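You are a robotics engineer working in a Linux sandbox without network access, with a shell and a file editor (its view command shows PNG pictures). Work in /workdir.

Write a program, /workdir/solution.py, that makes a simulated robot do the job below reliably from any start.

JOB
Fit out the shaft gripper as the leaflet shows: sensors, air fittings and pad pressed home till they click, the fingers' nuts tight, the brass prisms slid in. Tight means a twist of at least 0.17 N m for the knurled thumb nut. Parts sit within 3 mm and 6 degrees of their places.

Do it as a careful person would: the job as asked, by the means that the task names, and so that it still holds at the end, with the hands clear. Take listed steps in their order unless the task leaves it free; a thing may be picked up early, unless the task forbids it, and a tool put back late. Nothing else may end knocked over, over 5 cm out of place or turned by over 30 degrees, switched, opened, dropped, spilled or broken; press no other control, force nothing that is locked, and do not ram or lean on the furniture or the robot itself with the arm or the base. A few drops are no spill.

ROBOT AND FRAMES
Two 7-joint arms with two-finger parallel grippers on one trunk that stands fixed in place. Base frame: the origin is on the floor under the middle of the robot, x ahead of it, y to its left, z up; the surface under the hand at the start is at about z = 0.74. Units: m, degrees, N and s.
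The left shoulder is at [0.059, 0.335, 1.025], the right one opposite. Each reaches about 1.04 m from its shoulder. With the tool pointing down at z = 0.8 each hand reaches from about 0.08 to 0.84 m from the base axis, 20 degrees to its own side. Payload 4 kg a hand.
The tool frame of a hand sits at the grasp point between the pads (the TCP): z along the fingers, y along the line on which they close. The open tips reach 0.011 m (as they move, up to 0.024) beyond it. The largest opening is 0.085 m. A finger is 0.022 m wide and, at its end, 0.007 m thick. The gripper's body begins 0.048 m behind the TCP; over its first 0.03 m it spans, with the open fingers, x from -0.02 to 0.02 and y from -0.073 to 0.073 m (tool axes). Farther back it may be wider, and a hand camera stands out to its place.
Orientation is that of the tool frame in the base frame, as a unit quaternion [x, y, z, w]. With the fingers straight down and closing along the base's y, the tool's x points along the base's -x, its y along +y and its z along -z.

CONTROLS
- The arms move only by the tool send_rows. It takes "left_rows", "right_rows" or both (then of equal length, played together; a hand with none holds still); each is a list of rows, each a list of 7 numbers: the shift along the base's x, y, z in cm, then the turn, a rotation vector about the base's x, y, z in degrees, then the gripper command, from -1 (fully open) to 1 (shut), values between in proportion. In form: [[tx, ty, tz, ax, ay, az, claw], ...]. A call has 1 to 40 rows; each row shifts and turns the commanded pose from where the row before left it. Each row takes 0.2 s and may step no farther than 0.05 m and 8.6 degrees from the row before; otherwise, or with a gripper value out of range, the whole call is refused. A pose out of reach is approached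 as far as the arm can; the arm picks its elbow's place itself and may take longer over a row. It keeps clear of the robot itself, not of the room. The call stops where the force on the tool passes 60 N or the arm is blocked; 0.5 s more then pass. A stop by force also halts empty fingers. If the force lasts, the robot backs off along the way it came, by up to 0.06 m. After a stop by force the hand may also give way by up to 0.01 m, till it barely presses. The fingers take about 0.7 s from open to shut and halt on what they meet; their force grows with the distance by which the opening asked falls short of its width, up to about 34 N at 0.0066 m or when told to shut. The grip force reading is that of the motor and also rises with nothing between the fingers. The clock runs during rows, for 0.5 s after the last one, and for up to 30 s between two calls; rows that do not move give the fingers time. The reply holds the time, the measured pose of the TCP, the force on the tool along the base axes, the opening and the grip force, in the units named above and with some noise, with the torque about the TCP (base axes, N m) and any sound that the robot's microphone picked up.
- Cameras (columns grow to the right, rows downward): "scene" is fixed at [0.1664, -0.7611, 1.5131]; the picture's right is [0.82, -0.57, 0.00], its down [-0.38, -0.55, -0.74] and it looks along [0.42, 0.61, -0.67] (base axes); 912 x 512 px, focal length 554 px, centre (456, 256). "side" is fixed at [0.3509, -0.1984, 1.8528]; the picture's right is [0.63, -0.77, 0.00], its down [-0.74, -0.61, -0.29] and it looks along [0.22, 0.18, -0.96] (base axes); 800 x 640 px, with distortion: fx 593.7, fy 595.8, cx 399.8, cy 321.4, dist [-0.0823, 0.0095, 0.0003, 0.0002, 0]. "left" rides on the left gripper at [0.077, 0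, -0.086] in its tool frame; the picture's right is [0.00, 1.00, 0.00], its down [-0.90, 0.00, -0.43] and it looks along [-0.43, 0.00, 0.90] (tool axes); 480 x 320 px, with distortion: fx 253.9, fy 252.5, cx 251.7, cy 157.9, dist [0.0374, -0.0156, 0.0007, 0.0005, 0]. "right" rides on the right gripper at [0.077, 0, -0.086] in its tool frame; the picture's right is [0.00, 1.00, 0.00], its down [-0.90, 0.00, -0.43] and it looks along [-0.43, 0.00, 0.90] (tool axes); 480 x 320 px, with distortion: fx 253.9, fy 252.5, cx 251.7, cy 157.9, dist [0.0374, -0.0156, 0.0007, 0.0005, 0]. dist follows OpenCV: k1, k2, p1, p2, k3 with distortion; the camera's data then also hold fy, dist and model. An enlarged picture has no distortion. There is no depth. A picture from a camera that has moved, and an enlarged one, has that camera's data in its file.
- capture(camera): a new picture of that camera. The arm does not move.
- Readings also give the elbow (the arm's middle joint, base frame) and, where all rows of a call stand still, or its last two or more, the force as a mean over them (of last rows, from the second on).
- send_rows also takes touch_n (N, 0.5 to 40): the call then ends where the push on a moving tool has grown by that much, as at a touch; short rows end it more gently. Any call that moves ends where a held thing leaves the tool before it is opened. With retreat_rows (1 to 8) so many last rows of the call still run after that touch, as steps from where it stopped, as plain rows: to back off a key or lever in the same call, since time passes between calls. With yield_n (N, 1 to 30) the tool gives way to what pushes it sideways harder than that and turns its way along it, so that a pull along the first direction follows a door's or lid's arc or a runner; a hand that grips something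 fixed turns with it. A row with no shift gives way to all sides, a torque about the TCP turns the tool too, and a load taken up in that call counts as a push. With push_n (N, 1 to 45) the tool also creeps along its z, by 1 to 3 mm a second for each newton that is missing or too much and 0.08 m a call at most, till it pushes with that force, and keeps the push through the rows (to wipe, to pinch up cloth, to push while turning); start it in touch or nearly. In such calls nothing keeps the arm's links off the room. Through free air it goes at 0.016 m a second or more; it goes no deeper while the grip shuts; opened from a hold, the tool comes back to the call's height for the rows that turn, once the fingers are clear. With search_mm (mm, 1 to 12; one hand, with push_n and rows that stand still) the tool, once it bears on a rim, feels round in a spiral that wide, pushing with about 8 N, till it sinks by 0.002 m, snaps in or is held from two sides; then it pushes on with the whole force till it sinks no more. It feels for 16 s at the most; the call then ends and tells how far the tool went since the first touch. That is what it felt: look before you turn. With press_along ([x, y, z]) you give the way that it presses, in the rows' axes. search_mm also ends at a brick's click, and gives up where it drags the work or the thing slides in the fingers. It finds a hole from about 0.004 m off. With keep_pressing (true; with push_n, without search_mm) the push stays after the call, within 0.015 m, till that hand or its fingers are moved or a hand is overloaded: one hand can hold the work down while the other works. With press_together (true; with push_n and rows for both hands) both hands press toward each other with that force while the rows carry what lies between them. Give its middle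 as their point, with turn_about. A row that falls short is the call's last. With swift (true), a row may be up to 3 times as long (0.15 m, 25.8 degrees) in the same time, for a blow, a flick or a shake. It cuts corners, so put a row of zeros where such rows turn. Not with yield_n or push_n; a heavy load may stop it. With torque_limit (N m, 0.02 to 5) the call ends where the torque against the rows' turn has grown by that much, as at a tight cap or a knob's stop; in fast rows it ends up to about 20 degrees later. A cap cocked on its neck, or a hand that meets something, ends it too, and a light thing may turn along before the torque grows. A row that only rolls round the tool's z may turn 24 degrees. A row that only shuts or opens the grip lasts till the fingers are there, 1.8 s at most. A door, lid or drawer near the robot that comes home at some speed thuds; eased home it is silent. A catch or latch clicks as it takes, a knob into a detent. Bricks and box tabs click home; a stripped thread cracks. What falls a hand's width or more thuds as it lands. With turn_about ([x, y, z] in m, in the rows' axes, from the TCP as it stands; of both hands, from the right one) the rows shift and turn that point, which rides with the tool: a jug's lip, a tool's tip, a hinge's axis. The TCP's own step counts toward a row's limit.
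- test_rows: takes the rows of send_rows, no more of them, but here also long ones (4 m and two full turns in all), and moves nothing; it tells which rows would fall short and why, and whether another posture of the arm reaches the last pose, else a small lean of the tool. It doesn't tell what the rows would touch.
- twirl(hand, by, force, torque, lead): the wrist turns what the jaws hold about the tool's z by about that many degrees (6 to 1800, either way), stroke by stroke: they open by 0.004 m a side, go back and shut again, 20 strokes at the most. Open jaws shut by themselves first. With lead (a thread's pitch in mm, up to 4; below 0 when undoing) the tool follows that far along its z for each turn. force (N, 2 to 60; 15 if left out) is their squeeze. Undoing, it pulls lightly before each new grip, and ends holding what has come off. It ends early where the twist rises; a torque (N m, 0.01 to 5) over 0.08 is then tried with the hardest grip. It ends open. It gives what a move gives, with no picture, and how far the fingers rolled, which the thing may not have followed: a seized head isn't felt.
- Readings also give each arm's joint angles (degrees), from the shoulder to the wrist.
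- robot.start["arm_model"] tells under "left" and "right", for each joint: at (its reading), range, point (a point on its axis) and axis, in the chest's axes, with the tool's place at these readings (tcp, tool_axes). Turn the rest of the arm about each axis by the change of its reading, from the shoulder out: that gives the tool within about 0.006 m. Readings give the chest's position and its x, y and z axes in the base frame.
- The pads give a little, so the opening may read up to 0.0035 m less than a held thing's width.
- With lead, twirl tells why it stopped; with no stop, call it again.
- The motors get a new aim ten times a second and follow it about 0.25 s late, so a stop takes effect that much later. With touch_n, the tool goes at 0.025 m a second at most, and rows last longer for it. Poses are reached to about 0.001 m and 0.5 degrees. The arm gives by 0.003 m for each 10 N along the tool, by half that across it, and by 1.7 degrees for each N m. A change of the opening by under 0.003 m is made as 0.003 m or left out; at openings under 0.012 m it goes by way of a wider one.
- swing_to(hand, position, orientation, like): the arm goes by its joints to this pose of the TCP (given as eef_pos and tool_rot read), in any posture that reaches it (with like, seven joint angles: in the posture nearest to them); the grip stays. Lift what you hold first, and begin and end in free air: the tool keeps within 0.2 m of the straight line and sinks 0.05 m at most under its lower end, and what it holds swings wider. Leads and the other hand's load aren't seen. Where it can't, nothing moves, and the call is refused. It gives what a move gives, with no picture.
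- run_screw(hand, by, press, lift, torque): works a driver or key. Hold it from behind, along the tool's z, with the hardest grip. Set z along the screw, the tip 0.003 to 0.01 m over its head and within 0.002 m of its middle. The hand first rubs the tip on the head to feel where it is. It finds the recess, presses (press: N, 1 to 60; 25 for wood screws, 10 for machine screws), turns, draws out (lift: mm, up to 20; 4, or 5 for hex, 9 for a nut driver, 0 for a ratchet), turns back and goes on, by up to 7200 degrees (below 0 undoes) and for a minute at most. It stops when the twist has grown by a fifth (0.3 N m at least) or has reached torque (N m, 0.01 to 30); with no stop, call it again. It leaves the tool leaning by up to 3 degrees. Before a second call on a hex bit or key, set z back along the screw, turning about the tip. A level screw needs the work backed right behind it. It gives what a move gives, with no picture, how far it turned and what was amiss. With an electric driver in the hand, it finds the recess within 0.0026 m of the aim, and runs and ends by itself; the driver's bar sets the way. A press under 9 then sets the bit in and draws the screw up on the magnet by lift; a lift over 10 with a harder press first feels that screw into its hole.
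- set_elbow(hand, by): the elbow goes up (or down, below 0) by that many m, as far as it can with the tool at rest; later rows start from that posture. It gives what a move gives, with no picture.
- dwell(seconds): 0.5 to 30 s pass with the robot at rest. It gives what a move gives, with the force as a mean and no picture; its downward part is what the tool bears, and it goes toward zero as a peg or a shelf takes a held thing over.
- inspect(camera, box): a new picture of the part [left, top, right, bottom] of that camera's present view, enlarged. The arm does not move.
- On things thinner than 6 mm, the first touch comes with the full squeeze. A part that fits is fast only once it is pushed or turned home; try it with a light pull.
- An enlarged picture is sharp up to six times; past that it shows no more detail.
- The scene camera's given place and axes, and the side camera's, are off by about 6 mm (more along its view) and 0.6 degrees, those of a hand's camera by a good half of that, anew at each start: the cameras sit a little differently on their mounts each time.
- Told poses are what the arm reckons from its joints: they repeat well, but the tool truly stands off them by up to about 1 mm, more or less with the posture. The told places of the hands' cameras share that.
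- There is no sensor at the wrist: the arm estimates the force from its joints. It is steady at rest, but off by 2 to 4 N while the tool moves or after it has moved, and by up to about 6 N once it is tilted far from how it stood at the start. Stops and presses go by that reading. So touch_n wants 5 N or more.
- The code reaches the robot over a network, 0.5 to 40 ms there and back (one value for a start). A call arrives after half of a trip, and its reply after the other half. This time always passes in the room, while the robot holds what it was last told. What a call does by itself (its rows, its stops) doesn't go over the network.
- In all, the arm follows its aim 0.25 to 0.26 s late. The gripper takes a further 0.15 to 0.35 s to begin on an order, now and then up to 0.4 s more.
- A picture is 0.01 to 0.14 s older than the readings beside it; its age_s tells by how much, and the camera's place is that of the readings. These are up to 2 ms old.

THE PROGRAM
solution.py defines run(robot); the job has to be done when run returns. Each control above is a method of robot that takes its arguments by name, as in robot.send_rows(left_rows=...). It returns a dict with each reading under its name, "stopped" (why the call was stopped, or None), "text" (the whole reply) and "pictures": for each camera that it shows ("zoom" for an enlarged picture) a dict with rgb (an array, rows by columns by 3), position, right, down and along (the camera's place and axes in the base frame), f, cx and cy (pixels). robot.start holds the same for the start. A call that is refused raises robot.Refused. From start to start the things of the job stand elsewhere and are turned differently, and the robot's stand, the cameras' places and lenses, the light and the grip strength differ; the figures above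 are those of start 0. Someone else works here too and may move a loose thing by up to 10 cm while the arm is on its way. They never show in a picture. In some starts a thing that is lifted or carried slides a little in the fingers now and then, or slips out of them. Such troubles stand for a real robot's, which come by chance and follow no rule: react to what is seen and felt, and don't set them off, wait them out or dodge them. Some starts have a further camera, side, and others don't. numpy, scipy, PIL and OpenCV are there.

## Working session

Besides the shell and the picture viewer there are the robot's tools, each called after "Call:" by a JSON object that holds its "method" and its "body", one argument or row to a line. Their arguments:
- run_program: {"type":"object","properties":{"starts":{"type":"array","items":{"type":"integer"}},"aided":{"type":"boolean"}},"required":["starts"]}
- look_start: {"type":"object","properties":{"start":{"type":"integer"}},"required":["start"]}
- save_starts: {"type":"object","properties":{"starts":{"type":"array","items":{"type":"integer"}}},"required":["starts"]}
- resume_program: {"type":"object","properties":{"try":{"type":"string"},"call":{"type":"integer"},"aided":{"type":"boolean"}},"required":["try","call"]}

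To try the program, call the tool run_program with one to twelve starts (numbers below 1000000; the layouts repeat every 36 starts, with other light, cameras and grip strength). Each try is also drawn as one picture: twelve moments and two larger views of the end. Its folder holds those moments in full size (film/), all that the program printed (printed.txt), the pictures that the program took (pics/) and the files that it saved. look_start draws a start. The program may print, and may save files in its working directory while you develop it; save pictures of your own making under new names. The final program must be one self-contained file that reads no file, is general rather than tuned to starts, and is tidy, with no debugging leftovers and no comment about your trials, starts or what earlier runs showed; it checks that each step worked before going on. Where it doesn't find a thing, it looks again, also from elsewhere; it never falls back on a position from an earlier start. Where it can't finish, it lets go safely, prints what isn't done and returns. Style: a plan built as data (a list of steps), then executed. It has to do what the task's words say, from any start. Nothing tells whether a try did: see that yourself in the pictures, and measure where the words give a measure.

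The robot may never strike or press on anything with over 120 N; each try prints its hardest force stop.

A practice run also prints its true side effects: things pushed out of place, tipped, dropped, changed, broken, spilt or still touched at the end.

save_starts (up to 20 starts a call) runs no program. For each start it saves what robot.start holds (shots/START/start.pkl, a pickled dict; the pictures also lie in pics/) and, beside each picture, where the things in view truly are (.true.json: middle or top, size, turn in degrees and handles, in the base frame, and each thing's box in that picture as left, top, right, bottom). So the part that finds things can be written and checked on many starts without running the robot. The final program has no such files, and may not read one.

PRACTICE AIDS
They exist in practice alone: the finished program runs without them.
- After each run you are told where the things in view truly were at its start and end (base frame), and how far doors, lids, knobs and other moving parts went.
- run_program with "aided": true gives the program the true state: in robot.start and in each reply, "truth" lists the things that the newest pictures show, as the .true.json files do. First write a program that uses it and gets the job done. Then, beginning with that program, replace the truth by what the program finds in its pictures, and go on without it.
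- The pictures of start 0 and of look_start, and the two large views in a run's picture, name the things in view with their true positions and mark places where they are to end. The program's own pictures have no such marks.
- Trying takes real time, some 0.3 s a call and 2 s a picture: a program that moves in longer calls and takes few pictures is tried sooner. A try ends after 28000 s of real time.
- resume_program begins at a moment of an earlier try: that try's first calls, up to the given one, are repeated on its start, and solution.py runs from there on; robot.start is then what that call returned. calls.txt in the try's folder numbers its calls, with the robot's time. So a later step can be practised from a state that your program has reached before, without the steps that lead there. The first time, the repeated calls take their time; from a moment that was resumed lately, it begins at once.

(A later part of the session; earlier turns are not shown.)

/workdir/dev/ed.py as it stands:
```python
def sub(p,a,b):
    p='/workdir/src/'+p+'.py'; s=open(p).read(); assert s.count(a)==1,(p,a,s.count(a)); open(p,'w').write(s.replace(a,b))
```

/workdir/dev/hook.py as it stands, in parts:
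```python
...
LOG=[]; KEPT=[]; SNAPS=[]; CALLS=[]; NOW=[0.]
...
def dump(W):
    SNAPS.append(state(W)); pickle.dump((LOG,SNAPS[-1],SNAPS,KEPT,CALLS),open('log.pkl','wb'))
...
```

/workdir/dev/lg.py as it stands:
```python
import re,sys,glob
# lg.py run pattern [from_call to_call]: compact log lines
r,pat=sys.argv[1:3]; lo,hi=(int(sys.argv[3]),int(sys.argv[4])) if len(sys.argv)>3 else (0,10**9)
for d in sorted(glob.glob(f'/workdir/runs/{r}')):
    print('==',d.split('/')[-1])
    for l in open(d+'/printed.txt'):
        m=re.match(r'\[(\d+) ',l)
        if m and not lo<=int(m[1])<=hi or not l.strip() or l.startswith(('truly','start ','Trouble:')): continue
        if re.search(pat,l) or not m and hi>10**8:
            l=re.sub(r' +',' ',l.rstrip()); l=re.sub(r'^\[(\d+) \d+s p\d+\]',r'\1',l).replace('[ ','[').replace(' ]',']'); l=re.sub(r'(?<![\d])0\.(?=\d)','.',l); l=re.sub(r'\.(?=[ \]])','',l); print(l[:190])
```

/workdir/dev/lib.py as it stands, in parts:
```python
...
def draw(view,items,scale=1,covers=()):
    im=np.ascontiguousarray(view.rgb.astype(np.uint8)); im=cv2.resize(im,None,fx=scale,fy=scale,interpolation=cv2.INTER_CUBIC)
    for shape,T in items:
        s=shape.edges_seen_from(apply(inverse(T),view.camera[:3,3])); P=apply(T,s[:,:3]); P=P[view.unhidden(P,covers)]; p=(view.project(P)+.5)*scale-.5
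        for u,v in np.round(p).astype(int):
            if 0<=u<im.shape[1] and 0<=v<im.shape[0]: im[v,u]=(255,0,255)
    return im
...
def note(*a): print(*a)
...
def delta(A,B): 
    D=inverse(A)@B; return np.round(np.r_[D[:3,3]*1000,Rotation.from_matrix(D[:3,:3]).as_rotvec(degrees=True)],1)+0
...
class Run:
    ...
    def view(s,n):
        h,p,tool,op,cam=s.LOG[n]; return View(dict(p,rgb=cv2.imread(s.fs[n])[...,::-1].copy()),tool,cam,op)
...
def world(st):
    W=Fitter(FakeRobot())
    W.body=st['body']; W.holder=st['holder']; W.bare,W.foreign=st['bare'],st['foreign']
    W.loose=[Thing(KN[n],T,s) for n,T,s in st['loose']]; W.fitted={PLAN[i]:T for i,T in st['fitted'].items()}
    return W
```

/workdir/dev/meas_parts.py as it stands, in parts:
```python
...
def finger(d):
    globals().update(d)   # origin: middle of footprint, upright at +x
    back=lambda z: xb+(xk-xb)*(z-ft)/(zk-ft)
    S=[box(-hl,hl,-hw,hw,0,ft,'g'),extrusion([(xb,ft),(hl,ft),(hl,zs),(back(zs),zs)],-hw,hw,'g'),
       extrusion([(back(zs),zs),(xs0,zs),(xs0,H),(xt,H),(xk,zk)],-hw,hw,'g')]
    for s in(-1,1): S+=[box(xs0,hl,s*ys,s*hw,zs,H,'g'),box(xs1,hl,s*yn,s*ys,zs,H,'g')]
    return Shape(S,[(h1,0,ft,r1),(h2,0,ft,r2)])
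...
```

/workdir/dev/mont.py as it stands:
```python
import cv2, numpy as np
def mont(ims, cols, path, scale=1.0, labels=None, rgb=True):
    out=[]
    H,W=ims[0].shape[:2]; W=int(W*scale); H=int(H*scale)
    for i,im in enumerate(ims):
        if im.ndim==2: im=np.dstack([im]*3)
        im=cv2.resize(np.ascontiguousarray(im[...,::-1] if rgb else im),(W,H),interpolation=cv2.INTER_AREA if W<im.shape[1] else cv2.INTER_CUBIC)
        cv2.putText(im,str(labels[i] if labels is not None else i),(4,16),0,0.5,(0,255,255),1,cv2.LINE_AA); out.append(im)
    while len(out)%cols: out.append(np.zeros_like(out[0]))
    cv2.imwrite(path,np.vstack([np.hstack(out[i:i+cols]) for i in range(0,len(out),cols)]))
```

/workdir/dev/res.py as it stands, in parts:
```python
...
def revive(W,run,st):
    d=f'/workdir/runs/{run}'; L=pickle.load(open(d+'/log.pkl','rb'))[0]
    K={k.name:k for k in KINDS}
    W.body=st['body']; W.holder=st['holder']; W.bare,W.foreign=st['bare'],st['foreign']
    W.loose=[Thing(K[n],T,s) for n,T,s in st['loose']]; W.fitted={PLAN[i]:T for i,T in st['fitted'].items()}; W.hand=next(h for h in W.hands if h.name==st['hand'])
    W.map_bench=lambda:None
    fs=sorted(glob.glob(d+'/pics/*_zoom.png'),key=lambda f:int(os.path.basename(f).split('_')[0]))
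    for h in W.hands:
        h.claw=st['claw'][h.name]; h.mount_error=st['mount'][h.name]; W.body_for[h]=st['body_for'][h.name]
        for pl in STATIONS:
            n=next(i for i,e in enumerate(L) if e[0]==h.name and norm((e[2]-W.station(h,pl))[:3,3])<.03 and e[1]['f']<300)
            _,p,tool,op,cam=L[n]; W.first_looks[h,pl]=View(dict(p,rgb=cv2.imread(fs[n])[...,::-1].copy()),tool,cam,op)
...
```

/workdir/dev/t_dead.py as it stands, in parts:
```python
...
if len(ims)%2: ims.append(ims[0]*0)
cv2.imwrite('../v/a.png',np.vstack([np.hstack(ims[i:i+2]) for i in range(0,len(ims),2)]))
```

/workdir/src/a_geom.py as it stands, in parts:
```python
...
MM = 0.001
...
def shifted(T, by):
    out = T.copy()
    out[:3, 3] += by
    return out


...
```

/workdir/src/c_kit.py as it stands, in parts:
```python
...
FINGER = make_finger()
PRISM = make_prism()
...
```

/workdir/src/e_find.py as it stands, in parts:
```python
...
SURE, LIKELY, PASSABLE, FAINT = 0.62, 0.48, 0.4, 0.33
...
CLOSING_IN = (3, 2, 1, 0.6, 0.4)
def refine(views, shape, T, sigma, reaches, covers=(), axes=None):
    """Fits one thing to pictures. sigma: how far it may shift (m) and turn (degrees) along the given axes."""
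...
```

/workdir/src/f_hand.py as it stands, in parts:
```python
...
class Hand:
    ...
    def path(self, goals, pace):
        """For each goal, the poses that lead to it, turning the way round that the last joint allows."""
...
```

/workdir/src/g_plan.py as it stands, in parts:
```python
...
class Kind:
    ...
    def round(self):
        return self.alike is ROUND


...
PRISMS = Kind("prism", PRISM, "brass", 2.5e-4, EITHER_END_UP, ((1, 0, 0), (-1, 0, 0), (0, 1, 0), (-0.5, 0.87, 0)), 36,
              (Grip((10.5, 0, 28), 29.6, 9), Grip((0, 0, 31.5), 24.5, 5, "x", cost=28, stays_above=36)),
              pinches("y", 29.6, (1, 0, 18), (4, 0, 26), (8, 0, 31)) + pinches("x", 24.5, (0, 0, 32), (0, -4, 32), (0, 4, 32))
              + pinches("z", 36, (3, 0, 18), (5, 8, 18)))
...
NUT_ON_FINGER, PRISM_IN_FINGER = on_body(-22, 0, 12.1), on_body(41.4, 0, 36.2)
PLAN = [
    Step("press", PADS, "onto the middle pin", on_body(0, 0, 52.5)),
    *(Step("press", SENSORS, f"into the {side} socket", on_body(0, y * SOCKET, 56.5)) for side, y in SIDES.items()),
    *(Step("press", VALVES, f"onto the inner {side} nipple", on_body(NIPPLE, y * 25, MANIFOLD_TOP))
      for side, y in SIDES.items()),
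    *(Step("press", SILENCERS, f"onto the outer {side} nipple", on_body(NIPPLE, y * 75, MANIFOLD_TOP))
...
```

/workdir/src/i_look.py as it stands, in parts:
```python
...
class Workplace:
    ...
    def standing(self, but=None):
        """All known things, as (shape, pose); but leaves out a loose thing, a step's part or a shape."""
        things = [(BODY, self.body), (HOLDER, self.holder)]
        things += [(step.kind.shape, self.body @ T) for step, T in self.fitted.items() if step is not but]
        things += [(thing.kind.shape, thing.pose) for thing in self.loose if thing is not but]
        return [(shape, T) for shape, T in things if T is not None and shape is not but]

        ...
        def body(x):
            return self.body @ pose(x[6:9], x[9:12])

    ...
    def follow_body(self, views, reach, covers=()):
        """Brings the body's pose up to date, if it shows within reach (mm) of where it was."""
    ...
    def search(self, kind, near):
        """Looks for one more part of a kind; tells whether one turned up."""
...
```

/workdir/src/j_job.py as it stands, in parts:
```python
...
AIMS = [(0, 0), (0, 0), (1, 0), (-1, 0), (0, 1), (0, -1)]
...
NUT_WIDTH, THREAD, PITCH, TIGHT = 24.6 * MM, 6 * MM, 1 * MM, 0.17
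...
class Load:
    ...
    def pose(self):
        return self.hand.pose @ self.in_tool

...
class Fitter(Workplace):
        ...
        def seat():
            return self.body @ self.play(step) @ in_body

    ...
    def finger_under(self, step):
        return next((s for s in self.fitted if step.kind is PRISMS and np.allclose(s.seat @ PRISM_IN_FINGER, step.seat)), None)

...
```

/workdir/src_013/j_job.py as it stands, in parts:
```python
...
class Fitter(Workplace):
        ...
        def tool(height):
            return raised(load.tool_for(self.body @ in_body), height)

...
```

```bash
cd /workdir; python dev/lg.py '029*' '.' | awk '$1>=64' | cut -c1-110; python dev/lg.py '030*' '.' | awk '$1>=388 && $1<=415'| grep -v "better\|HOLE" | cut -c1-150;  python dev/lg.py '027_start75' '.' | awk '$1>=1322 && $1<=1482' | grep "take\|miss\| at \|press\|finger" | cut -c1-110
```

```text
== 029_start73
64 STEP slide a prism into the back right finger
64 take left cost 11 lean 0 0 y (10.5, 0, 28) .0 [.45 .11 .758] seat
68 pre 18 .79 [-1.5 .6 0 0 0 .2]
72 watch 19 .7 [.4 -.2 .1] .77 .03
74 watch 20 .68 [-.1 0 -.1] .76 .03
75 body 21 .73 [.4 .2 .1]
75 finger .45 [-.3 .1 .2]
77 watch 22 .65 [0 0 0] .76 .03
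78 body 23 .7 [-.1 -.3 0]
78 finger .39 [0 0 .2]
81 miss [.5 .2 37.8 .1 .4 0] [-4.1 2.4 -2.7]
86 press [-.6 .1 0] [-.5 .9 12.9]
87 at [-.2 -.3 36 0 .2 0] [-3.5 2.1 0]
88 watch 24 .67 [0 0 0] .77 .03
90 watch 25 .67 [0 0 0] .76 .03
91 body 26 .69 [.1 -.2 0]
91 finger .39 [0 -.2 0]
94 miss [-.2 .2 38 -.3 -.1 -.1] [-4.4 .8 -2.6]
99 press [-.1 .2 -.1] [-.2 1.6 12.3]
100 at [.4 .2 36 0 0 0] [-3.8 1.5 -.7]
101 watch 27 .67 [0 0 0] .76 .03
103 watch 28 .66 [0 0 0] .76 .03
104 body 29 .68 [-.5 .1 .1]
104 finger .4 [.1 -.4 -.2]
107 miss [-.1 -.7 37.9 -.4 -.2 -.2] [-4.1 .5 -1.8]
112 press [-.1 .2 -.1] [-.7 -.3 13.9]
113 at [0 -.6 36 -.1 0 -.2] [-3.7 -1.1 .7]
114 watch 30 .65 [0 0 0] .76 .03
116 watch 31 .66 [0 0 0] .76 .03
117 body 32 .69 [.2 -.1 0]
117 finger .42 [0 -.2 0]
118 miss [0 .4 38.6 0 .1 -.3] [-3 -1 0]
124 press [-.7 .4 -.4] [-2.3 1 15.4]
125 at [-.2 .6 35.8 -.1 -.1 -.2] [-4 -1.5 0]
126 watch 33 .66 [0 -.1 0] .76 .03
128 watch 34 .66 [0 .1 0] .76 .03
129 body 35 .62 [0 0 0]
129 finger .39 [-.4 -.2 0]
130 miss [0 -.1 37.8 -.1 0 -.3] [-3.1 .8 -2.3]
150 press [-1.5 1.3 -36.2] [-1 2 14]
151 at [-1.2 1.1 0 .2 -.2 0] [-.1 2 -.2]
154 check 36 .42 [-1.1 .9 1.9 .1 1.5 .4]
157 body 37 .75 [-.1 .9 .1]
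158 check 38 .89 [.4 .9 .8 -.5 .6 .3]
158 STEPDONE 16 fallen left []
388 check 111 .06 [-.7 -.4 -5.7 0 -.2 -.1]
388 TROUBLE the prism is not on its seat
388 STEP slide a prism into the front right finger
388 take right cost 30 lean 0 0 x (0, 0, 31.5) .0 [.607 -.386 .758] seat
391 pre 112 .82 [-.8 -.4 -.4 0 0 -.1]
395 watch 113 .83 [.5 -.2 .2] .84 .0243
397 watch 114 .87 [0 -.1 .1] .92 .0243
398 body 115 .22 [2.2 1.7 0]
398 finger .16 [.8 -1.4 -.9]
399 body 116 .22 [-.8 1.7 1.9]
399 GIVE UP the body is no longer where it was
401 watch 117 .82 [0 0 0] .82 .0243
403 down [-.4 .2 -.1 0 .2 .2]
409 refind .29 [3.4 -2.4 -.2 0 0 .2]
412 refind .31 [8.1 -2.4 .3 0 0 -.3]
415 refind .3 [11.2 -6 -.2 0 0 .2]
415 TROUBLE the gripper's body is no longer to be seen
415 STEP slide a prism into the front right finger
415 take right cost 27 lean 0 0 y (10.5, 0, 28) .0 [.607 -.386 .758] seat
1322 STEPDONE 16 fallen left ['prism'] missing 0
1322 STEP slide a prism into the front left finger
1322 take right cost 33 lean 20 20 y (10.5, 0, 28) .0 [.829 -.304 .758] [.538 -.058 .74]
1334 STEP slide a prism into the front left finger
1341 take right cost 53 lean 40 50 y (1, 0, 18) 0 [.843 -.313 .752] [.538 -.058 .74]
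1353 STEP slide a prism into the front left finger
1353 take left cost 10 lean 0 0 y (10.5, 0, 28) .0 [.538 -.058 .758] seat
1364 finger .26 [.4 0 -.3]
1367 finger .27 [.7 -.1 -.3]
1370 miss [-.3 .2 37.8 .3 .1 0] [-.5 .2 -.9]
1375 press [-.2 -.2 -.1] [-.9 .3 12.7]
1376 at [0 -.1 36.4 .2 0 0] [.4 .9 .9]
1380 finger .23 [.7 .2 -.1]
1382 miss [0 .5 38.1 .2 .1 -.1] [.2 .1 .6]
1388 press [-.3 0 -.1] [-.6 .3 15.2]
1389 at [.3 -.4 36.2 .2 0 -.1] [.5 2.7 1.7]
1393 finger .24 [.9 .2 -.1]
1394 miss [-.1 0 38.4 -.3 0 0] [1.1 .9 -.1]
1399 press [-.7 .1 .1] [.3 -1.1 13]
1400 at [-1.6 .6 36.3 -.3 .1 0] [-.4 -.1 1.4]
1404 finger .28 [.8 .2 -.1]
1407 miss [-.3 .1 38.2 .3 0 -.1] [.2 .7 -1.2]
1412 press [-.3 -.2 -.1] [.1 -.6 13]
1413 at [.3 -.2 36.5 .4 -.1 -.1] [.2 .3 1.9]
1417 finger .28 [.4 .2 0]
1420 miss [.4 .1 38.1 .5 -.2 .2] [.1 .6 -1.4]
1425 press [-.4 .2 -.3] [.1 0 14.2]
1426 at [.1 0 36.1 .2 0 .2] [-.1 .5 1.4]
1430 finger .25 [.6 .3 0]
1433 miss [-.3 .2 38.4 -.1 0 .1] [-.8 .2 -.2]
1439 press [-.2 -.3 -.2] [.2 0 15.6]
1440 at [.1 .1 36.3 .1 -.1 .1] [.5 .2 1.7]
1451 STEP slide a prism into the front left finger
1451 take right cost 27 lean 0 0 y (10.5, 0, 28) .0 [.538 -.058 .758] [.538 -.058 .74]
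1464 STEP slide a prism into the front left finger
1464 take left cost 11 lean 0 0 y (10.5, 0, 28) .0 [.538 -.058 .758] seat
1474 finger .74 [.2 .2 .1]
1477 finger .64 [.2 .3 0]
1478 miss [.1 .1 38 .3 .1 .3] [.5 1.4 0]
1479 at [.3 0 -.1 -.2 -.1 -.2] [.4 .4 1.7]
1482 STEPDONE 17 fallen left ['prism'] missing 0
1482 STEP slide a prism into the front right finger
```

```bash
cd /workdir; python - <<'E'
import glob,re,collections,numpy as np
A=collections.defaultdict(list)
for f in sorted(glob.glob('runs/02[2-7]*/printed.txt')):
    cur=None
    for l in open(f):
        m=re.search(r'\] STEP \w+ a (\w+)(.*)',l)
        if m: cur=dict(k=m[1],w=m[2],n=0,fs=[],run=f.split('/')[1],p=[]); A[m[1]].append(cur)
        if cur is None: continue
        if '] miss' in l: cur['n']+=1
        if '] take' in l: cur['t']=l.split('] take')[1][:40]
        m=re.search(r'p(\d+)\] finger ([\d.]+)',l)
        if m: cur['fs'].append(float(m[2])); cur['p'].append(int(m[1])-1)
for k,v in A.items(): print(k,sorted(collections.Counter(c['n'] for c in v).items()))
for c in A['prism']:
    if c['n']>1 or (c['fs'] and min(c['fs'])<.52): print(c['run'],c['w'],c['t'],c['n'],c['fs'][:3],c['p'][:2])
print(np.percentile([c['fs'][1] for c in A['prism'] if len(c['fs'])>1],[10,25,50,90]))
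E
```

```text
pad [(0, 10), (1, 20), (2, 4)]
sensor [(0, 16), (1, 40), (2, 8)]
throttle [(0, 20), (1, 41), (2, 7)]
silencer [(0, 21), (1, 40), (2, 8)]
finger [(0, 42), (1, 86), (2, 17)]
thumb [(0, 59), (1, 90), (2, 14)]
prism [(0, 59), (1, 68), (2, 17), (3, 1), (4, 2), (5, 6), (6, 3)]
022_start53  into the back left finger  left cost 11 lean 0 0 y (10.5, 0, 28) 0 2 [0.79, 0.69, 0.72] [238, 240]
022_start54  into the back left finger  left cost 10 lean 0 0 y (10.5, 0, 28) 0 1 [0.33, 0.37] [198, 200]
022_start55  into the back right finger  right cost 27 lean 0 0 y (10.5, 0, 28)  4 [0.1, 0.15, 0.17] [197, 199]
022_start55  into the front left finger  right cost 15 lean 0 0 y (10.5, 0, 28)  1 [0.3, 0.3] [213, 215]
022_start56  into the back left finger  left cost 10 lean 0 0 y (10.5, 0, 28) 0 1 [0.32, 0.34] [193, 195]
022_start56  into the front left finger  right cost 35 lean 0 0 y (10.5, 0, 28)  1 [0.63, 0.48] [210, 212]
022_start56  into the front right finger  right cost 30 lean 0 0 x (0, 0, 31.5) 0 2 [0.82, 0.78, 0.76] [217, 219]
022_start57  into the back right finger  left cost 11 lean 0 0 y (10.5, 0, 28) 0 2 [0.51, 0.58, 0.56] [231, 233]
022_start57  into the front right finger  right cost 13 lean 5 5 y (10.5, 0, 28)  5 [0.55, 0.43, 0.42] [248, 250]
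022_start58  into the back right finger  right cost 13 lean 0 0 y (10.5, 0, 28)  1 [0.38, 0.42] [179, 181]
022_start58  into the front right finger  right cost 10 lean 0 0 y (10.5, 0, 28)  1 [0.36, 0.42] [196, 198]
022_start59  into the back left finger  left cost 10 lean 0 0 y (10.5, 0, 28) 0 1 [0.35, 0.35] [188, 190]
022_start59  into the front right finger  right cost 11 lean 0 0 y (10.5, 0, 28)  2 [0.4, 0.34, 0.45] [213, 215]
022_start61  into the front left finger  left cost 10 lean 0 0 y (10.5, 0, 28) 0 2 [0.35, 0.38, 0.37] [203, 205]
022_start61  into the front right finger  right cost 11 lean 0 0 y (10.5, 0, 28)  1 [0.36, 0.48] [213, 215]
026_start62  into the front right finger  right cost 13 lean 5 5 y (10.5, 0, 28)  1 [0.33, 0.31] [241, 243]
026_start63  into the back left finger  right cost 13 lean 0 0 y (10.5, 0, 28)  1 [0.31, 0.33] [170, 172]
026_start63  into the back right finger  right cost 11 lean 0 0 y (10.5, 0, 28)  5 [0.44, 0.39, 0.36] [177, 179]
026_start63  into the front left finger  right cost 12 lean 0 0 y (10.5, 0, 28)  2 [0.76, 0.73, 0.69] [196, 198]
026_start63  into the front right finger  right cost 15 lean 5 5 y (10.5, 0, 28)  1 [0.39, 0.5] [206, 208]
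026_start64  into the back right finger  right cost 10 lean 0 0 y (10.5, 0, 28)  5 [0.46, 0.37, 0.4] [185, 187]
026_start64  into the front left finger  left cost 11 lean 0 0 y (10.5, 0, 28) 0 1 [0.33, 0.37] [204, 206]
026_start64  into the front right finger  right cost 11 lean 0 0 y (10.5, 0, 28)  5 [0.43, 0.41, 0.41] [211, 213]
026_start65  into the back left finger  right cost 13 lean 0 0 y (10.5, 0, 28)  1 [0.34, 0.35] [168, 170]
026_start65  into the back right finger  right cost 10 lean 0 0 y (10.5, 0, 28)  1 [0.45, 0.4] [175, 177]
026_start66  into the back left finger  left cost 15 lean 5 5 y (10.5, 0, 28) 0 6 [0.32, 0.31, 0.32] [164, 166]
026_start66  into the front left finger  left cost 10 lean 0 0 y (10.5, 0, 28) 0 4 [0.33, 0.29, 0.3] [196, 198]
026_start67  into the front left finger  left cost 28 lean 0 0 y (10.5, 0, 28) 0 1 [0.32, 0.39] [203, 205]
026_start68  into the back right finger  right cost 27 lean 0 0 y (10.5, 0, 28)  1 [0.27, 0.25] [220, 222]
026_start68  into the front left finger  right cost 16 lean 5 5 y (10.5, 0, 28)  1 [0.29, 0.36] [227, 229]
026_start68  into the front right finger  right cost 18 lean 0 0 y (10.5, 0, 28)  1 [0.26, 0.3] [234, 236]
026_start69  into the back left finger  right cost 29 lean 25 25 y (10.5, 0, 28 1 [0.79, 0.32] [174, 176]
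026_start69  into the front left finger  right cost 36 lean 5 5 y (10.5, 0, 28)  1 [0.75, 0.5] [188, 190]
026_start69  into the front right finger  right cost 10 lean 0 0 y (10.5, 0, 28)  1 [0.32, 0.27] [198, 200]
026_start70  into the back right finger  left cost 40 lean 15 15 x (0, 0, 31.5)  5 [0.9, 0.9, 0.88] [185, 187]
026_start70  into the front left finger  left cost 10 lean 0 0 y (10.5, 0, 28) 0 1 [0.34, 0.34] [207, 209]
026_start71  into the front left finger  right cost 13 lean 0 0 y (10.5, 0, 28)  1 [0.36, 0.33] [219, 221]
026_start71  into the front right finger  left cost 11 lean 0 0 y (10.5, 0, 28) 0 2 [0.85, 0.81, 0.83] [226, 228]
027_start72  into the back left finger  right cost 11 lean 0 0 y (10.5, 0, 28)  2 [0.79, 0.69] [593, 595]
027_start72  into the back right finger  right cost 10 lean 0 0 y (10.5, 0, 28)  6 [0.4, 0.35, 0.33] [610, 612]
027_start72  into the front left finger  right cost 11 lean 0 0 y (10.5, 0, 28)  2 [0.65, 0.58] [636, 638]
027_start72  into the front right finger  right cost 18 lean 0 0 y (10.5, 0, 28)  2 [0.37, 0.4] [650, 652]
027_start73  into the back left finger  left cost 10 lean 0 0 y (10.5, 0, 28) 0 3 [0.34, 0.3, 0.33] [415, 417]
027_start73  into the back right finger  left cost 19 lean 5 5 y (10.5, 0, 28) 0 2 [0.86, 0.74] [433, 435]
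027_start73  into the front left finger  left cost 11 lean 0 0 y (10.5, 0, 28) 0 2 [0.32, 0.37] [448, 450]
027_start74  into the back left finger  left cost 11 lean 0 0 y (10.5, 0, 28) 0 5 [0.32, 0.34, 0.3] [345, 347]
027_start74  into the back right finger  left cost 10 lean 0 0 y (10.5, 0, 28) 0 2 [0.89, 0.72] [365, 367]
027_start74  into the front left finger  left cost 10 lean 0 0 y (10.5, 0, 28) 0 2 [0.33, 0.32] [383, 385]
027_start75  into the back left finger  left cost 35 lean 10 10 x (0, 0, 31.5)  2 [0.79, 0.8] [466, 468]
027_start75  into the back right finger  left cost 49 lean 50 50 y (10.5, 0, 28) 2 [0.84, 0.61] [484, 486]
027_start75  into the front left finger  left cost 10 lean 0 0 y (10.5, 0, 28) 0 6 [0.26, 0.27, 0.23] [501, 503]
027_start75  into the front left finger  left cost 11 lean 0 0 y (10.5, 0, 28) 0 2 [0.74, 0.64] [528, 530]
[0.313 0.37  0.645 0.82 ]
```

```bash
cd /workdir/dev; rm -f ../v/a.png; cat > t_fin.py <<'E'
from lib import *
ims=[]
for r,n in (('026_start66',166),('026_start64',187),('022_start55',199),('026_start70',187)):
    R=Run(r); st=[s for s in R.SNAPS if s['pic']<=n][-1]; W=world(st); step=PLAN[len(st['fitted'])]; v=R.view(n)
    W.body=st['body_for'][R.LOG[n][0]]
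    held=[k for k in R.KEPT if k[0]=='held' and k[1]<n][-1]; cov=[(PRISM,v.tool@held[3])]; v.n=n
    W.follow_body([v],5,cov); fi=W.finger_under(step)
    f=refine([v],FINGER,W.body@W.fitted[fi],(5e-4,5e-4,1e-5,1e-3,1e-3,1),(1.5,1,.6,.4),W.standing(but=fi)+cov)
    after=R.SNAPS[-1]['fitted'][PLAN.index(step)]
    print(r,round(f.support,2),round(f.colour,2),round(f.in_sight,2),round(f.length),'fit',delta(W.body@step.seat,f.pose@PRISM_IN_FINGER)[[0,1,5]],'stored',delta(step.seat,W.fitted[fi]@PRISM_IN_FINGER)[[0,1,5]],'prism after',delta(step.seat,after)[[0,1,5]])
    ims.append(draw(v,[(FINGER,f.pose)],1,cov+W.standing(but=fi))[...,::-1])
ims=[cv2.resize(i,(660,440)) for i in ims]
cv2.imwrite('../v/a.png',np.vstack([np.hstack(ims[:2]),np.hstack(ims[2:])]))
E
python t_fin.py
```

```text
body 166 0.68 [ 0.1 -0.6 -0.1]
026_start66 0.73 0.13 0.38 134 fit [-0.4  0.  -0.3] stored [-0.2  0.3 -0.2] prism after [ 0.   0.4 -0.2]
body 187 0.66 [ 0.1 -0.1 -0.3]
026_start64 0.7 0.23 0.26 81 fit [-0.1 -0.3  0. ] stored [-0.3 -0.7 -0.3] prism after [ 0.5 -0.4 -0.2]
body 199 0.63 [-0.1 -0.1 -0.4]
022_start55 0.26 0.29 0.26 81 fit [-0.3 -2.2  0.2] stored [ 0.2 -2.   0.4] prism after [ 0.2 -0.4  0.1]
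body 187 0.55 [ 1.1  0.2 -0.8]
026_start70 0.9 0.85 0.39 212 fit [-0.1 -0.4  0.3] stored [ 0.  -0.3  0. ] prism after [ 0.2 -0.4 -0.6]
```

View /workdir/v/a.png

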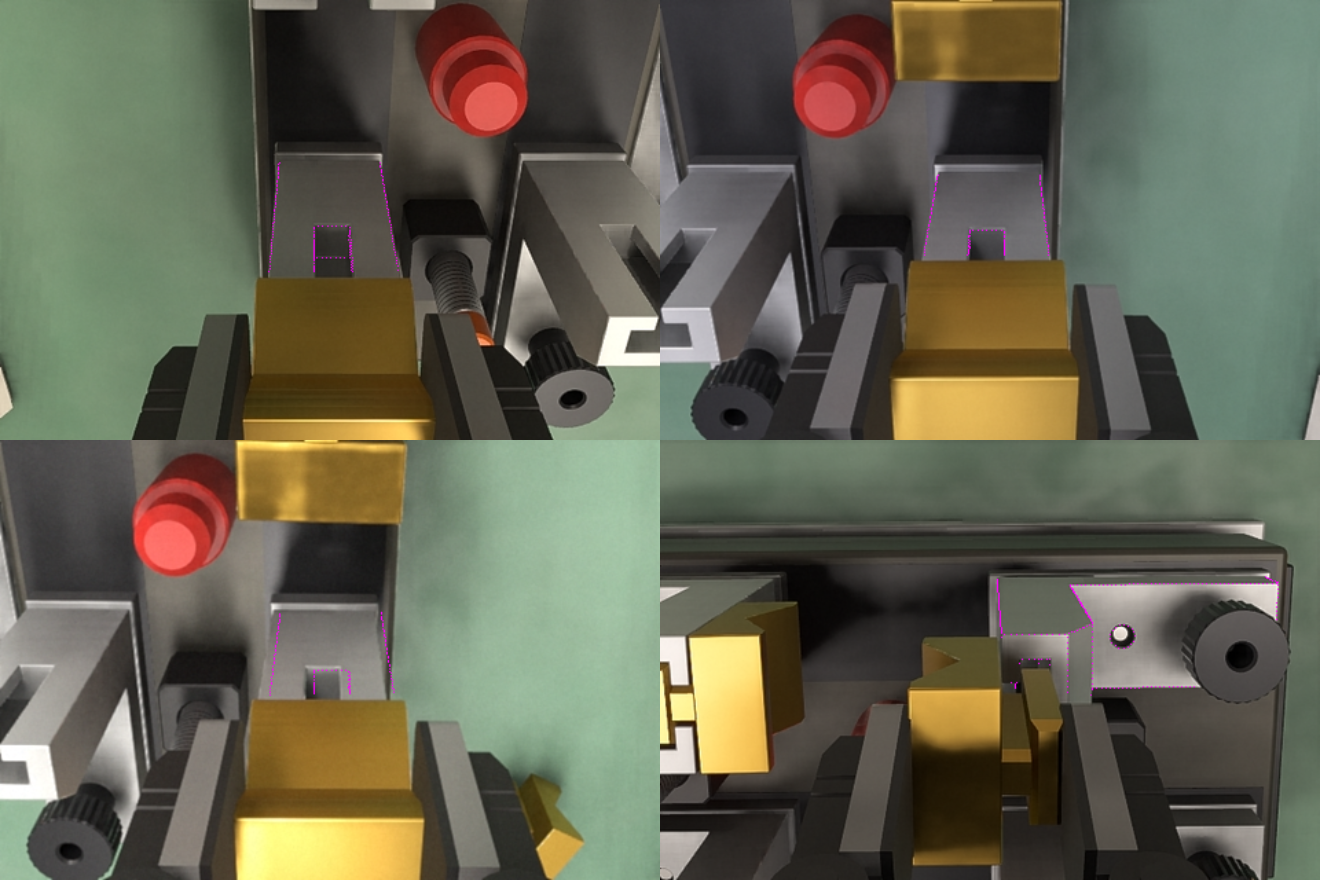

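```bash
cd /workdir/dev; cat > t_pb.py <<'E'
from lib import *
import re
rows=[]
for d in sorted(glob.glob('/workdir/runs/'+sys.argv[1])):
    R=Run(os.path.basename(d)); H={k[1]:k[3] for k in R.KEPT if k[0]=='held'}; cur=None
    num=lambda s:np.array(s.split(),float)
    for l in open(d+'/printed.txt'):
        m=re.search(r'\] STEP \w+ a (\w+)(.*)',l)
        if m: cur=dict(k=m[1],left='left' in m[2],n=0,run=os.path.basename(d))
        if not cur or cur['k']!='prism': continue
        if '] miss' in l: cur['n']+=1
        if m:=re.search(r'\] pre (\d+) ([\d.]+) \[(.*)\]',l): cur['pre']=int(m[1]); cur['ps']=float(m[2])
        if m:=re.search(r'\] watch (\d+) ([\d.]+) \[.*\] ([\d.]+)',l): cur['h']=H[int(m[1])]; cur['w']=int(m[1]); cur['ws']=(float(m[2]),float(m[3]))
        if m:=re.search(r'\] at \[(.*?)\]',l): cur['at']=num(m[1])
        if (m:=re.search(r'\] check \d+ ([\d.]+) \[(.*?)\]',l)) and 'at' in cur and float(m[1])>.6:
            w=cur['at'][:2]+AIMS[cur['n']-1]; s=1 if cur['left'] else -1
            cur['err']=num(m[2])[:2]-np.array([-s*w[1],s*w[0]]); rows.append(cur); cur=None
pickle.dump(rows,open('pb.pkl','wb'))
for name,sel in (('V side',lambda h:h[0,0]>.5),('T side',lambda h:h[0,0]<-.5),('across',lambda h:abs(h[0,0])<.5)):
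    g=[r for r in rows if sel(r['h'])]; E=np.array([r['err'] for r in g])
    print(name,len(g),'err',E.mean(0),E.std(0),'n',np.bincount([r['n'] for r in g]),'watch',np.mean([r['ws'] for r in g],0))
    print('  ',[(r['run'][2:3]+r['run'][-2:],r['pre'],r['n'],*np.round(r['err'],1).tolist()) for r in g if r['n']>2 or abs(r['err']).max()>1.2])
E
python t_pb.py '02[267]_*'
```

```text
V side 38 err [-0.35  -0.005] [0.314 0.219] n [ 0 25  4  0  3  5  1] watch [0.77  0.771]
   [('255', 194, 4, -0.4, -0.2), ('257', 245, 5, -0.7, -0.2), ('663', 174, 5, -0.7, 0.0), ('664', 182, 5, -0.6, 0.3), ('664', 208, 5, -0.6, -0.1), ('666', 161, 6, -0.1, 0.1), ('666', 193, 4, -0.3, 0.5), ('772', 607, 5, -0.9, -0.3), ('774', 342, 4, -0.1, 0.0)]
T side 39 err [ 0.61  -0.077] [0.406 0.197] n [ 0 36  3] watch [0.847 0.851]
   [('259', 199, 1, 1.2, -0.1)]
across 15 err [ 0.147 -0.04 ] [0.301 0.301] n [ 0 13  1  0  0  1] watch [0.873 0.877]
   [('670', 182, 5, -0.2, -0.7)]
```

```bash
cd /workdir/dev; cat > t_pb2.py <<'E'
from lib import *
import re,collections
rows=collections.defaultdict(list)
for d in sorted(glob.glob('/workdir/runs/'+sys.argv[1])):
    R=Run(os.path.basename(d)); cur=None
    num=lambda s:np.array(s.split(),float)
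    for l in open(d+'/printed.txt'):
        m=re.search(r'\] STEP (\w+ a (\w+).*)',l)
        if m: cur=dict(k=m[2],step=next(s for s in PLAN if str(s)==m[1].strip()),n=0)
        if not cur: continue
        if '] miss' in l: cur['n']+=1
        if m:=re.search(r'\] watch (\d+)',l): cur['tool']=R.LOG[int(m[1])][2]
        if m:=re.search(r'\] at \[(.*?)\]',l): cur['at']=num(m[1])
        if (m:=re.search(r'\] check \d+ ([\d.]+) \[(.*?)\]',l)) and 'at' in cur and float(m[1])>.6:
            w=cur['at'][:2]+AIMS[cur['n']-1]; e=cur['step'].seat[:2,:2]@num(m[2])[:2]-w
            rows[cur['k']].append([*(cur['tool'][:2,:2].T@e),cur['n']]); cur=None
for k,v in rows.items():
    v=np.array(v); print(k,len(v),v[:,:2].mean(0),v[:,:2].std(0),np.bincount(v[:,2].astype(int)))
E
python t_pb2.py '02[267]_*'
```

```text
pad 24 [ 0.072 -0.02 ] [0.144 0.205] [ 0 24]
sensor 48 [-0.341 -0.058] [0.356 0.197] [ 0 48]
throttle 40 [ 0.233 -0.024] [0.18  0.161] [ 0 40]
silencer 48 [ 0.083 -0.083] [0.185 0.184] [ 0 48]
finger 96 [-0.15  -0.028] [0.204 0.266] [ 0 95  1]
thumb 93 [ 0.321 -0.007] [0.247 0.201] [ 0 93]
prism 92 [-0.388 -0.026] [0.426 0.237] [ 0 74  8  0  3  6  1]
```

```bash
cd /workdir/dev; cat > t_fin2.py <<'E'
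from lib import *
import lib; lib.note=lambda *a:None
rows=[r for r in pickle.load(open('pb.pkl','rb')) if r['run'][:3]==sys.argv[1]]; out=[]; R=None
for c in rows:
    if R is None or not R.d.endswith(c['run']): R=Run(c['run'])
    n=c['pre']+5; st=[s for s in R.SNAPS if s['pic']<=n][-1]; W=world(st); step=PLAN[len(st['fitted'])]; v=R.view(n); v.n=n
    W.body=st['body_for'][R.LOG[n][0]]; cov=[(PRISM,v.tool@c['h'])]; W.follow_body([v],5,cov); fi=W.finger_under(step)
    after=delta(step.seat,R.SNAPS[-1]['fitted'][PLAN.index(step)])[[0,1]]; o=[c['h'][0,0]]
    for T0,re_ in ((W.fitted[fi],(1.5,1,.6,.4)),(W.fitted[fi],CLOSING_IN),(fi.seat,CLOSING_IN)):
        f=refine([v],FINGER,W.body@T0,(5e-4,5e-4,1e-5,1e-3,1e-3,1),re_,W.standing(but=fi)+cov)
        o+=[f.support,*(delta(W.body@step.seat,f.pose@PRISM_IN_FINGER)[[0,1]]-after)]
    out.append(o+list(delta(step.seat,W.fitted[fi]@PRISM_IN_FINGER)[[0,1]]-after)+list(after))
out=np.array(out)
for nm,s in (('V',out[:,0]>.5),('rest',out[:,0]<=.5)):
    print(nm,s.sum(),'\n mean',out[s,1:].mean(0).round(2),'\n std ',out[s,1:].std(0).round(2),'\n min ',out[s,1:].min(0).round(2),'\n max ',out[s,1:].max(0).round(2))
E
(python t_fin2.py 022 > o1.txt & python t_fin2.py 026 > o2.txt; wait); cat o1.txt o2.txt
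```

```text
V 13 
 mean [ 0.73 -0.02  0.05  0.76  0.02  0.24  0.76 -0.22  0.22 -0.02 -0.1   0.15  0.  ] 
 std  [0.15 0.5  0.61 0.07 0.51 0.25 0.07 0.37 0.24 0.4  0.51 0.37 0.3 ] 
 min  [ 0.25 -0.9  -1.9   0.64 -0.9  -0.3   0.66 -0.9  -0.3  -0.9  -1.6  -0.4  -0.5 ] 
 max  [0.88 0.8  0.7  0.88 0.8  0.7  0.87 0.4  0.6  0.5  0.5  1.   0.5 ]
rest 27 
 mean [ 0.75 -0.38 -0.    0.75 -0.39 -0.08  0.77 -0.34 -0.05 -0.15 -0.11  0.36  0.05] 
 std  [0.07 0.33 0.55 0.08 0.34 0.71 0.06 0.33 0.67 0.4  0.53 0.37 0.74] 
 min  [ 0.53 -1.   -1.5   0.49 -1.   -2.4   0.66 -1.   -2.   -0.8  -1.1  -0.3  -1.9 ] 
 max  [0.89 0.2  1.9  0.89 0.2  1.9  0.88 0.2  1.8  1.2  0.9  1.   1.7 ]
V 19 
 mean [ 0.72  0.16 -0.05  0.72 -0.06 -0.04  0.71 -0.11 -0.03  0.07 -0.08 -0.1   0.05] 
 std  [0.08 0.48 0.26 0.08 0.4  0.25 0.08 0.41 0.24 0.41 0.24 0.35 0.23] 
 min  [ 0.51 -0.6  -0.5   0.54 -0.6  -0.6   0.5  -0.6  -0.5  -0.8  -0.4  -0.8  -0.4 ] 
 max  [0.84 1.1  0.3  0.84 0.8  0.3  0.84 1.2  0.3  0.7  0.4  0.5  0.4 ]
rest 21 
 mean [ 0.76 -0.44 -0.06  0.79 -0.44  0.03  0.8  -0.41  0.05 -0.36 -0.06  0.45  0.07] 
 std  [0.12 0.26 0.44 0.06 0.27 0.32 0.06 0.28 0.34 0.36 0.65 0.26 0.54] 
 min  [ 0.3  -0.9  -1.5   0.69 -0.9  -0.5   0.69 -0.9  -0.5  -1.2  -1.6   0.   -1.1 ] 
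 max  [0.9 0.  1.  0.9 0.  1.  0.9 0.1 1.1 0.3 1.  0.9 1.6]
```

```bash
cd /workdir/dev; python - <<'E'
from ed import sub
sub('j_job','''            found = refine([view], FINGER, self.body @ self.fitted[finger], (5e-4, 5e-4, 1e-5, 1e-3, 1e-3, 1),
                           (1.5, 1, 0.6, 0.4), self.standing(but=finger) + covers)
            note("finger", round(found.score, 2),''','''            found = refine([view], FINGER, self.body @ finger.seat, (5e-4, 5e-4, 1e-5, 1e-3, 1e-3, 1), CLOSING_IN,
                           self.standing(but=finger) + covers)
            note("finger", round(found.support, 2),''')
sub('j_job','''            if found.score > LIKELY:
                self.fitted[finger]''','''            if found.support > LIKELY:
                self.fitted[finger]''')
sub('j_job','''        end = THREAD if step.action == "screw" else load.grasp.let_go
''','''        end = THREAD if step.action == "screw" else load.grasp.let_go
        # A prism's back is not chamfered, so it keeps off the finger, the more so where it hides it from the camera.
        stand_off = np.array([0.45 * (1 + load.in_tool[0, 0]) if load.kind is PRISMS else 0.0, 0.0])
''')
sub('j_job','''target = shifted(seat(), np.r_[aim, 0] * MM)''','''target = shifted(seat(), (self.body @ step.seat)[:3, :2] @ (stand_off + aim) * MM)''')
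E
cd ..; python build.py full
```

```text
2177 lines
```

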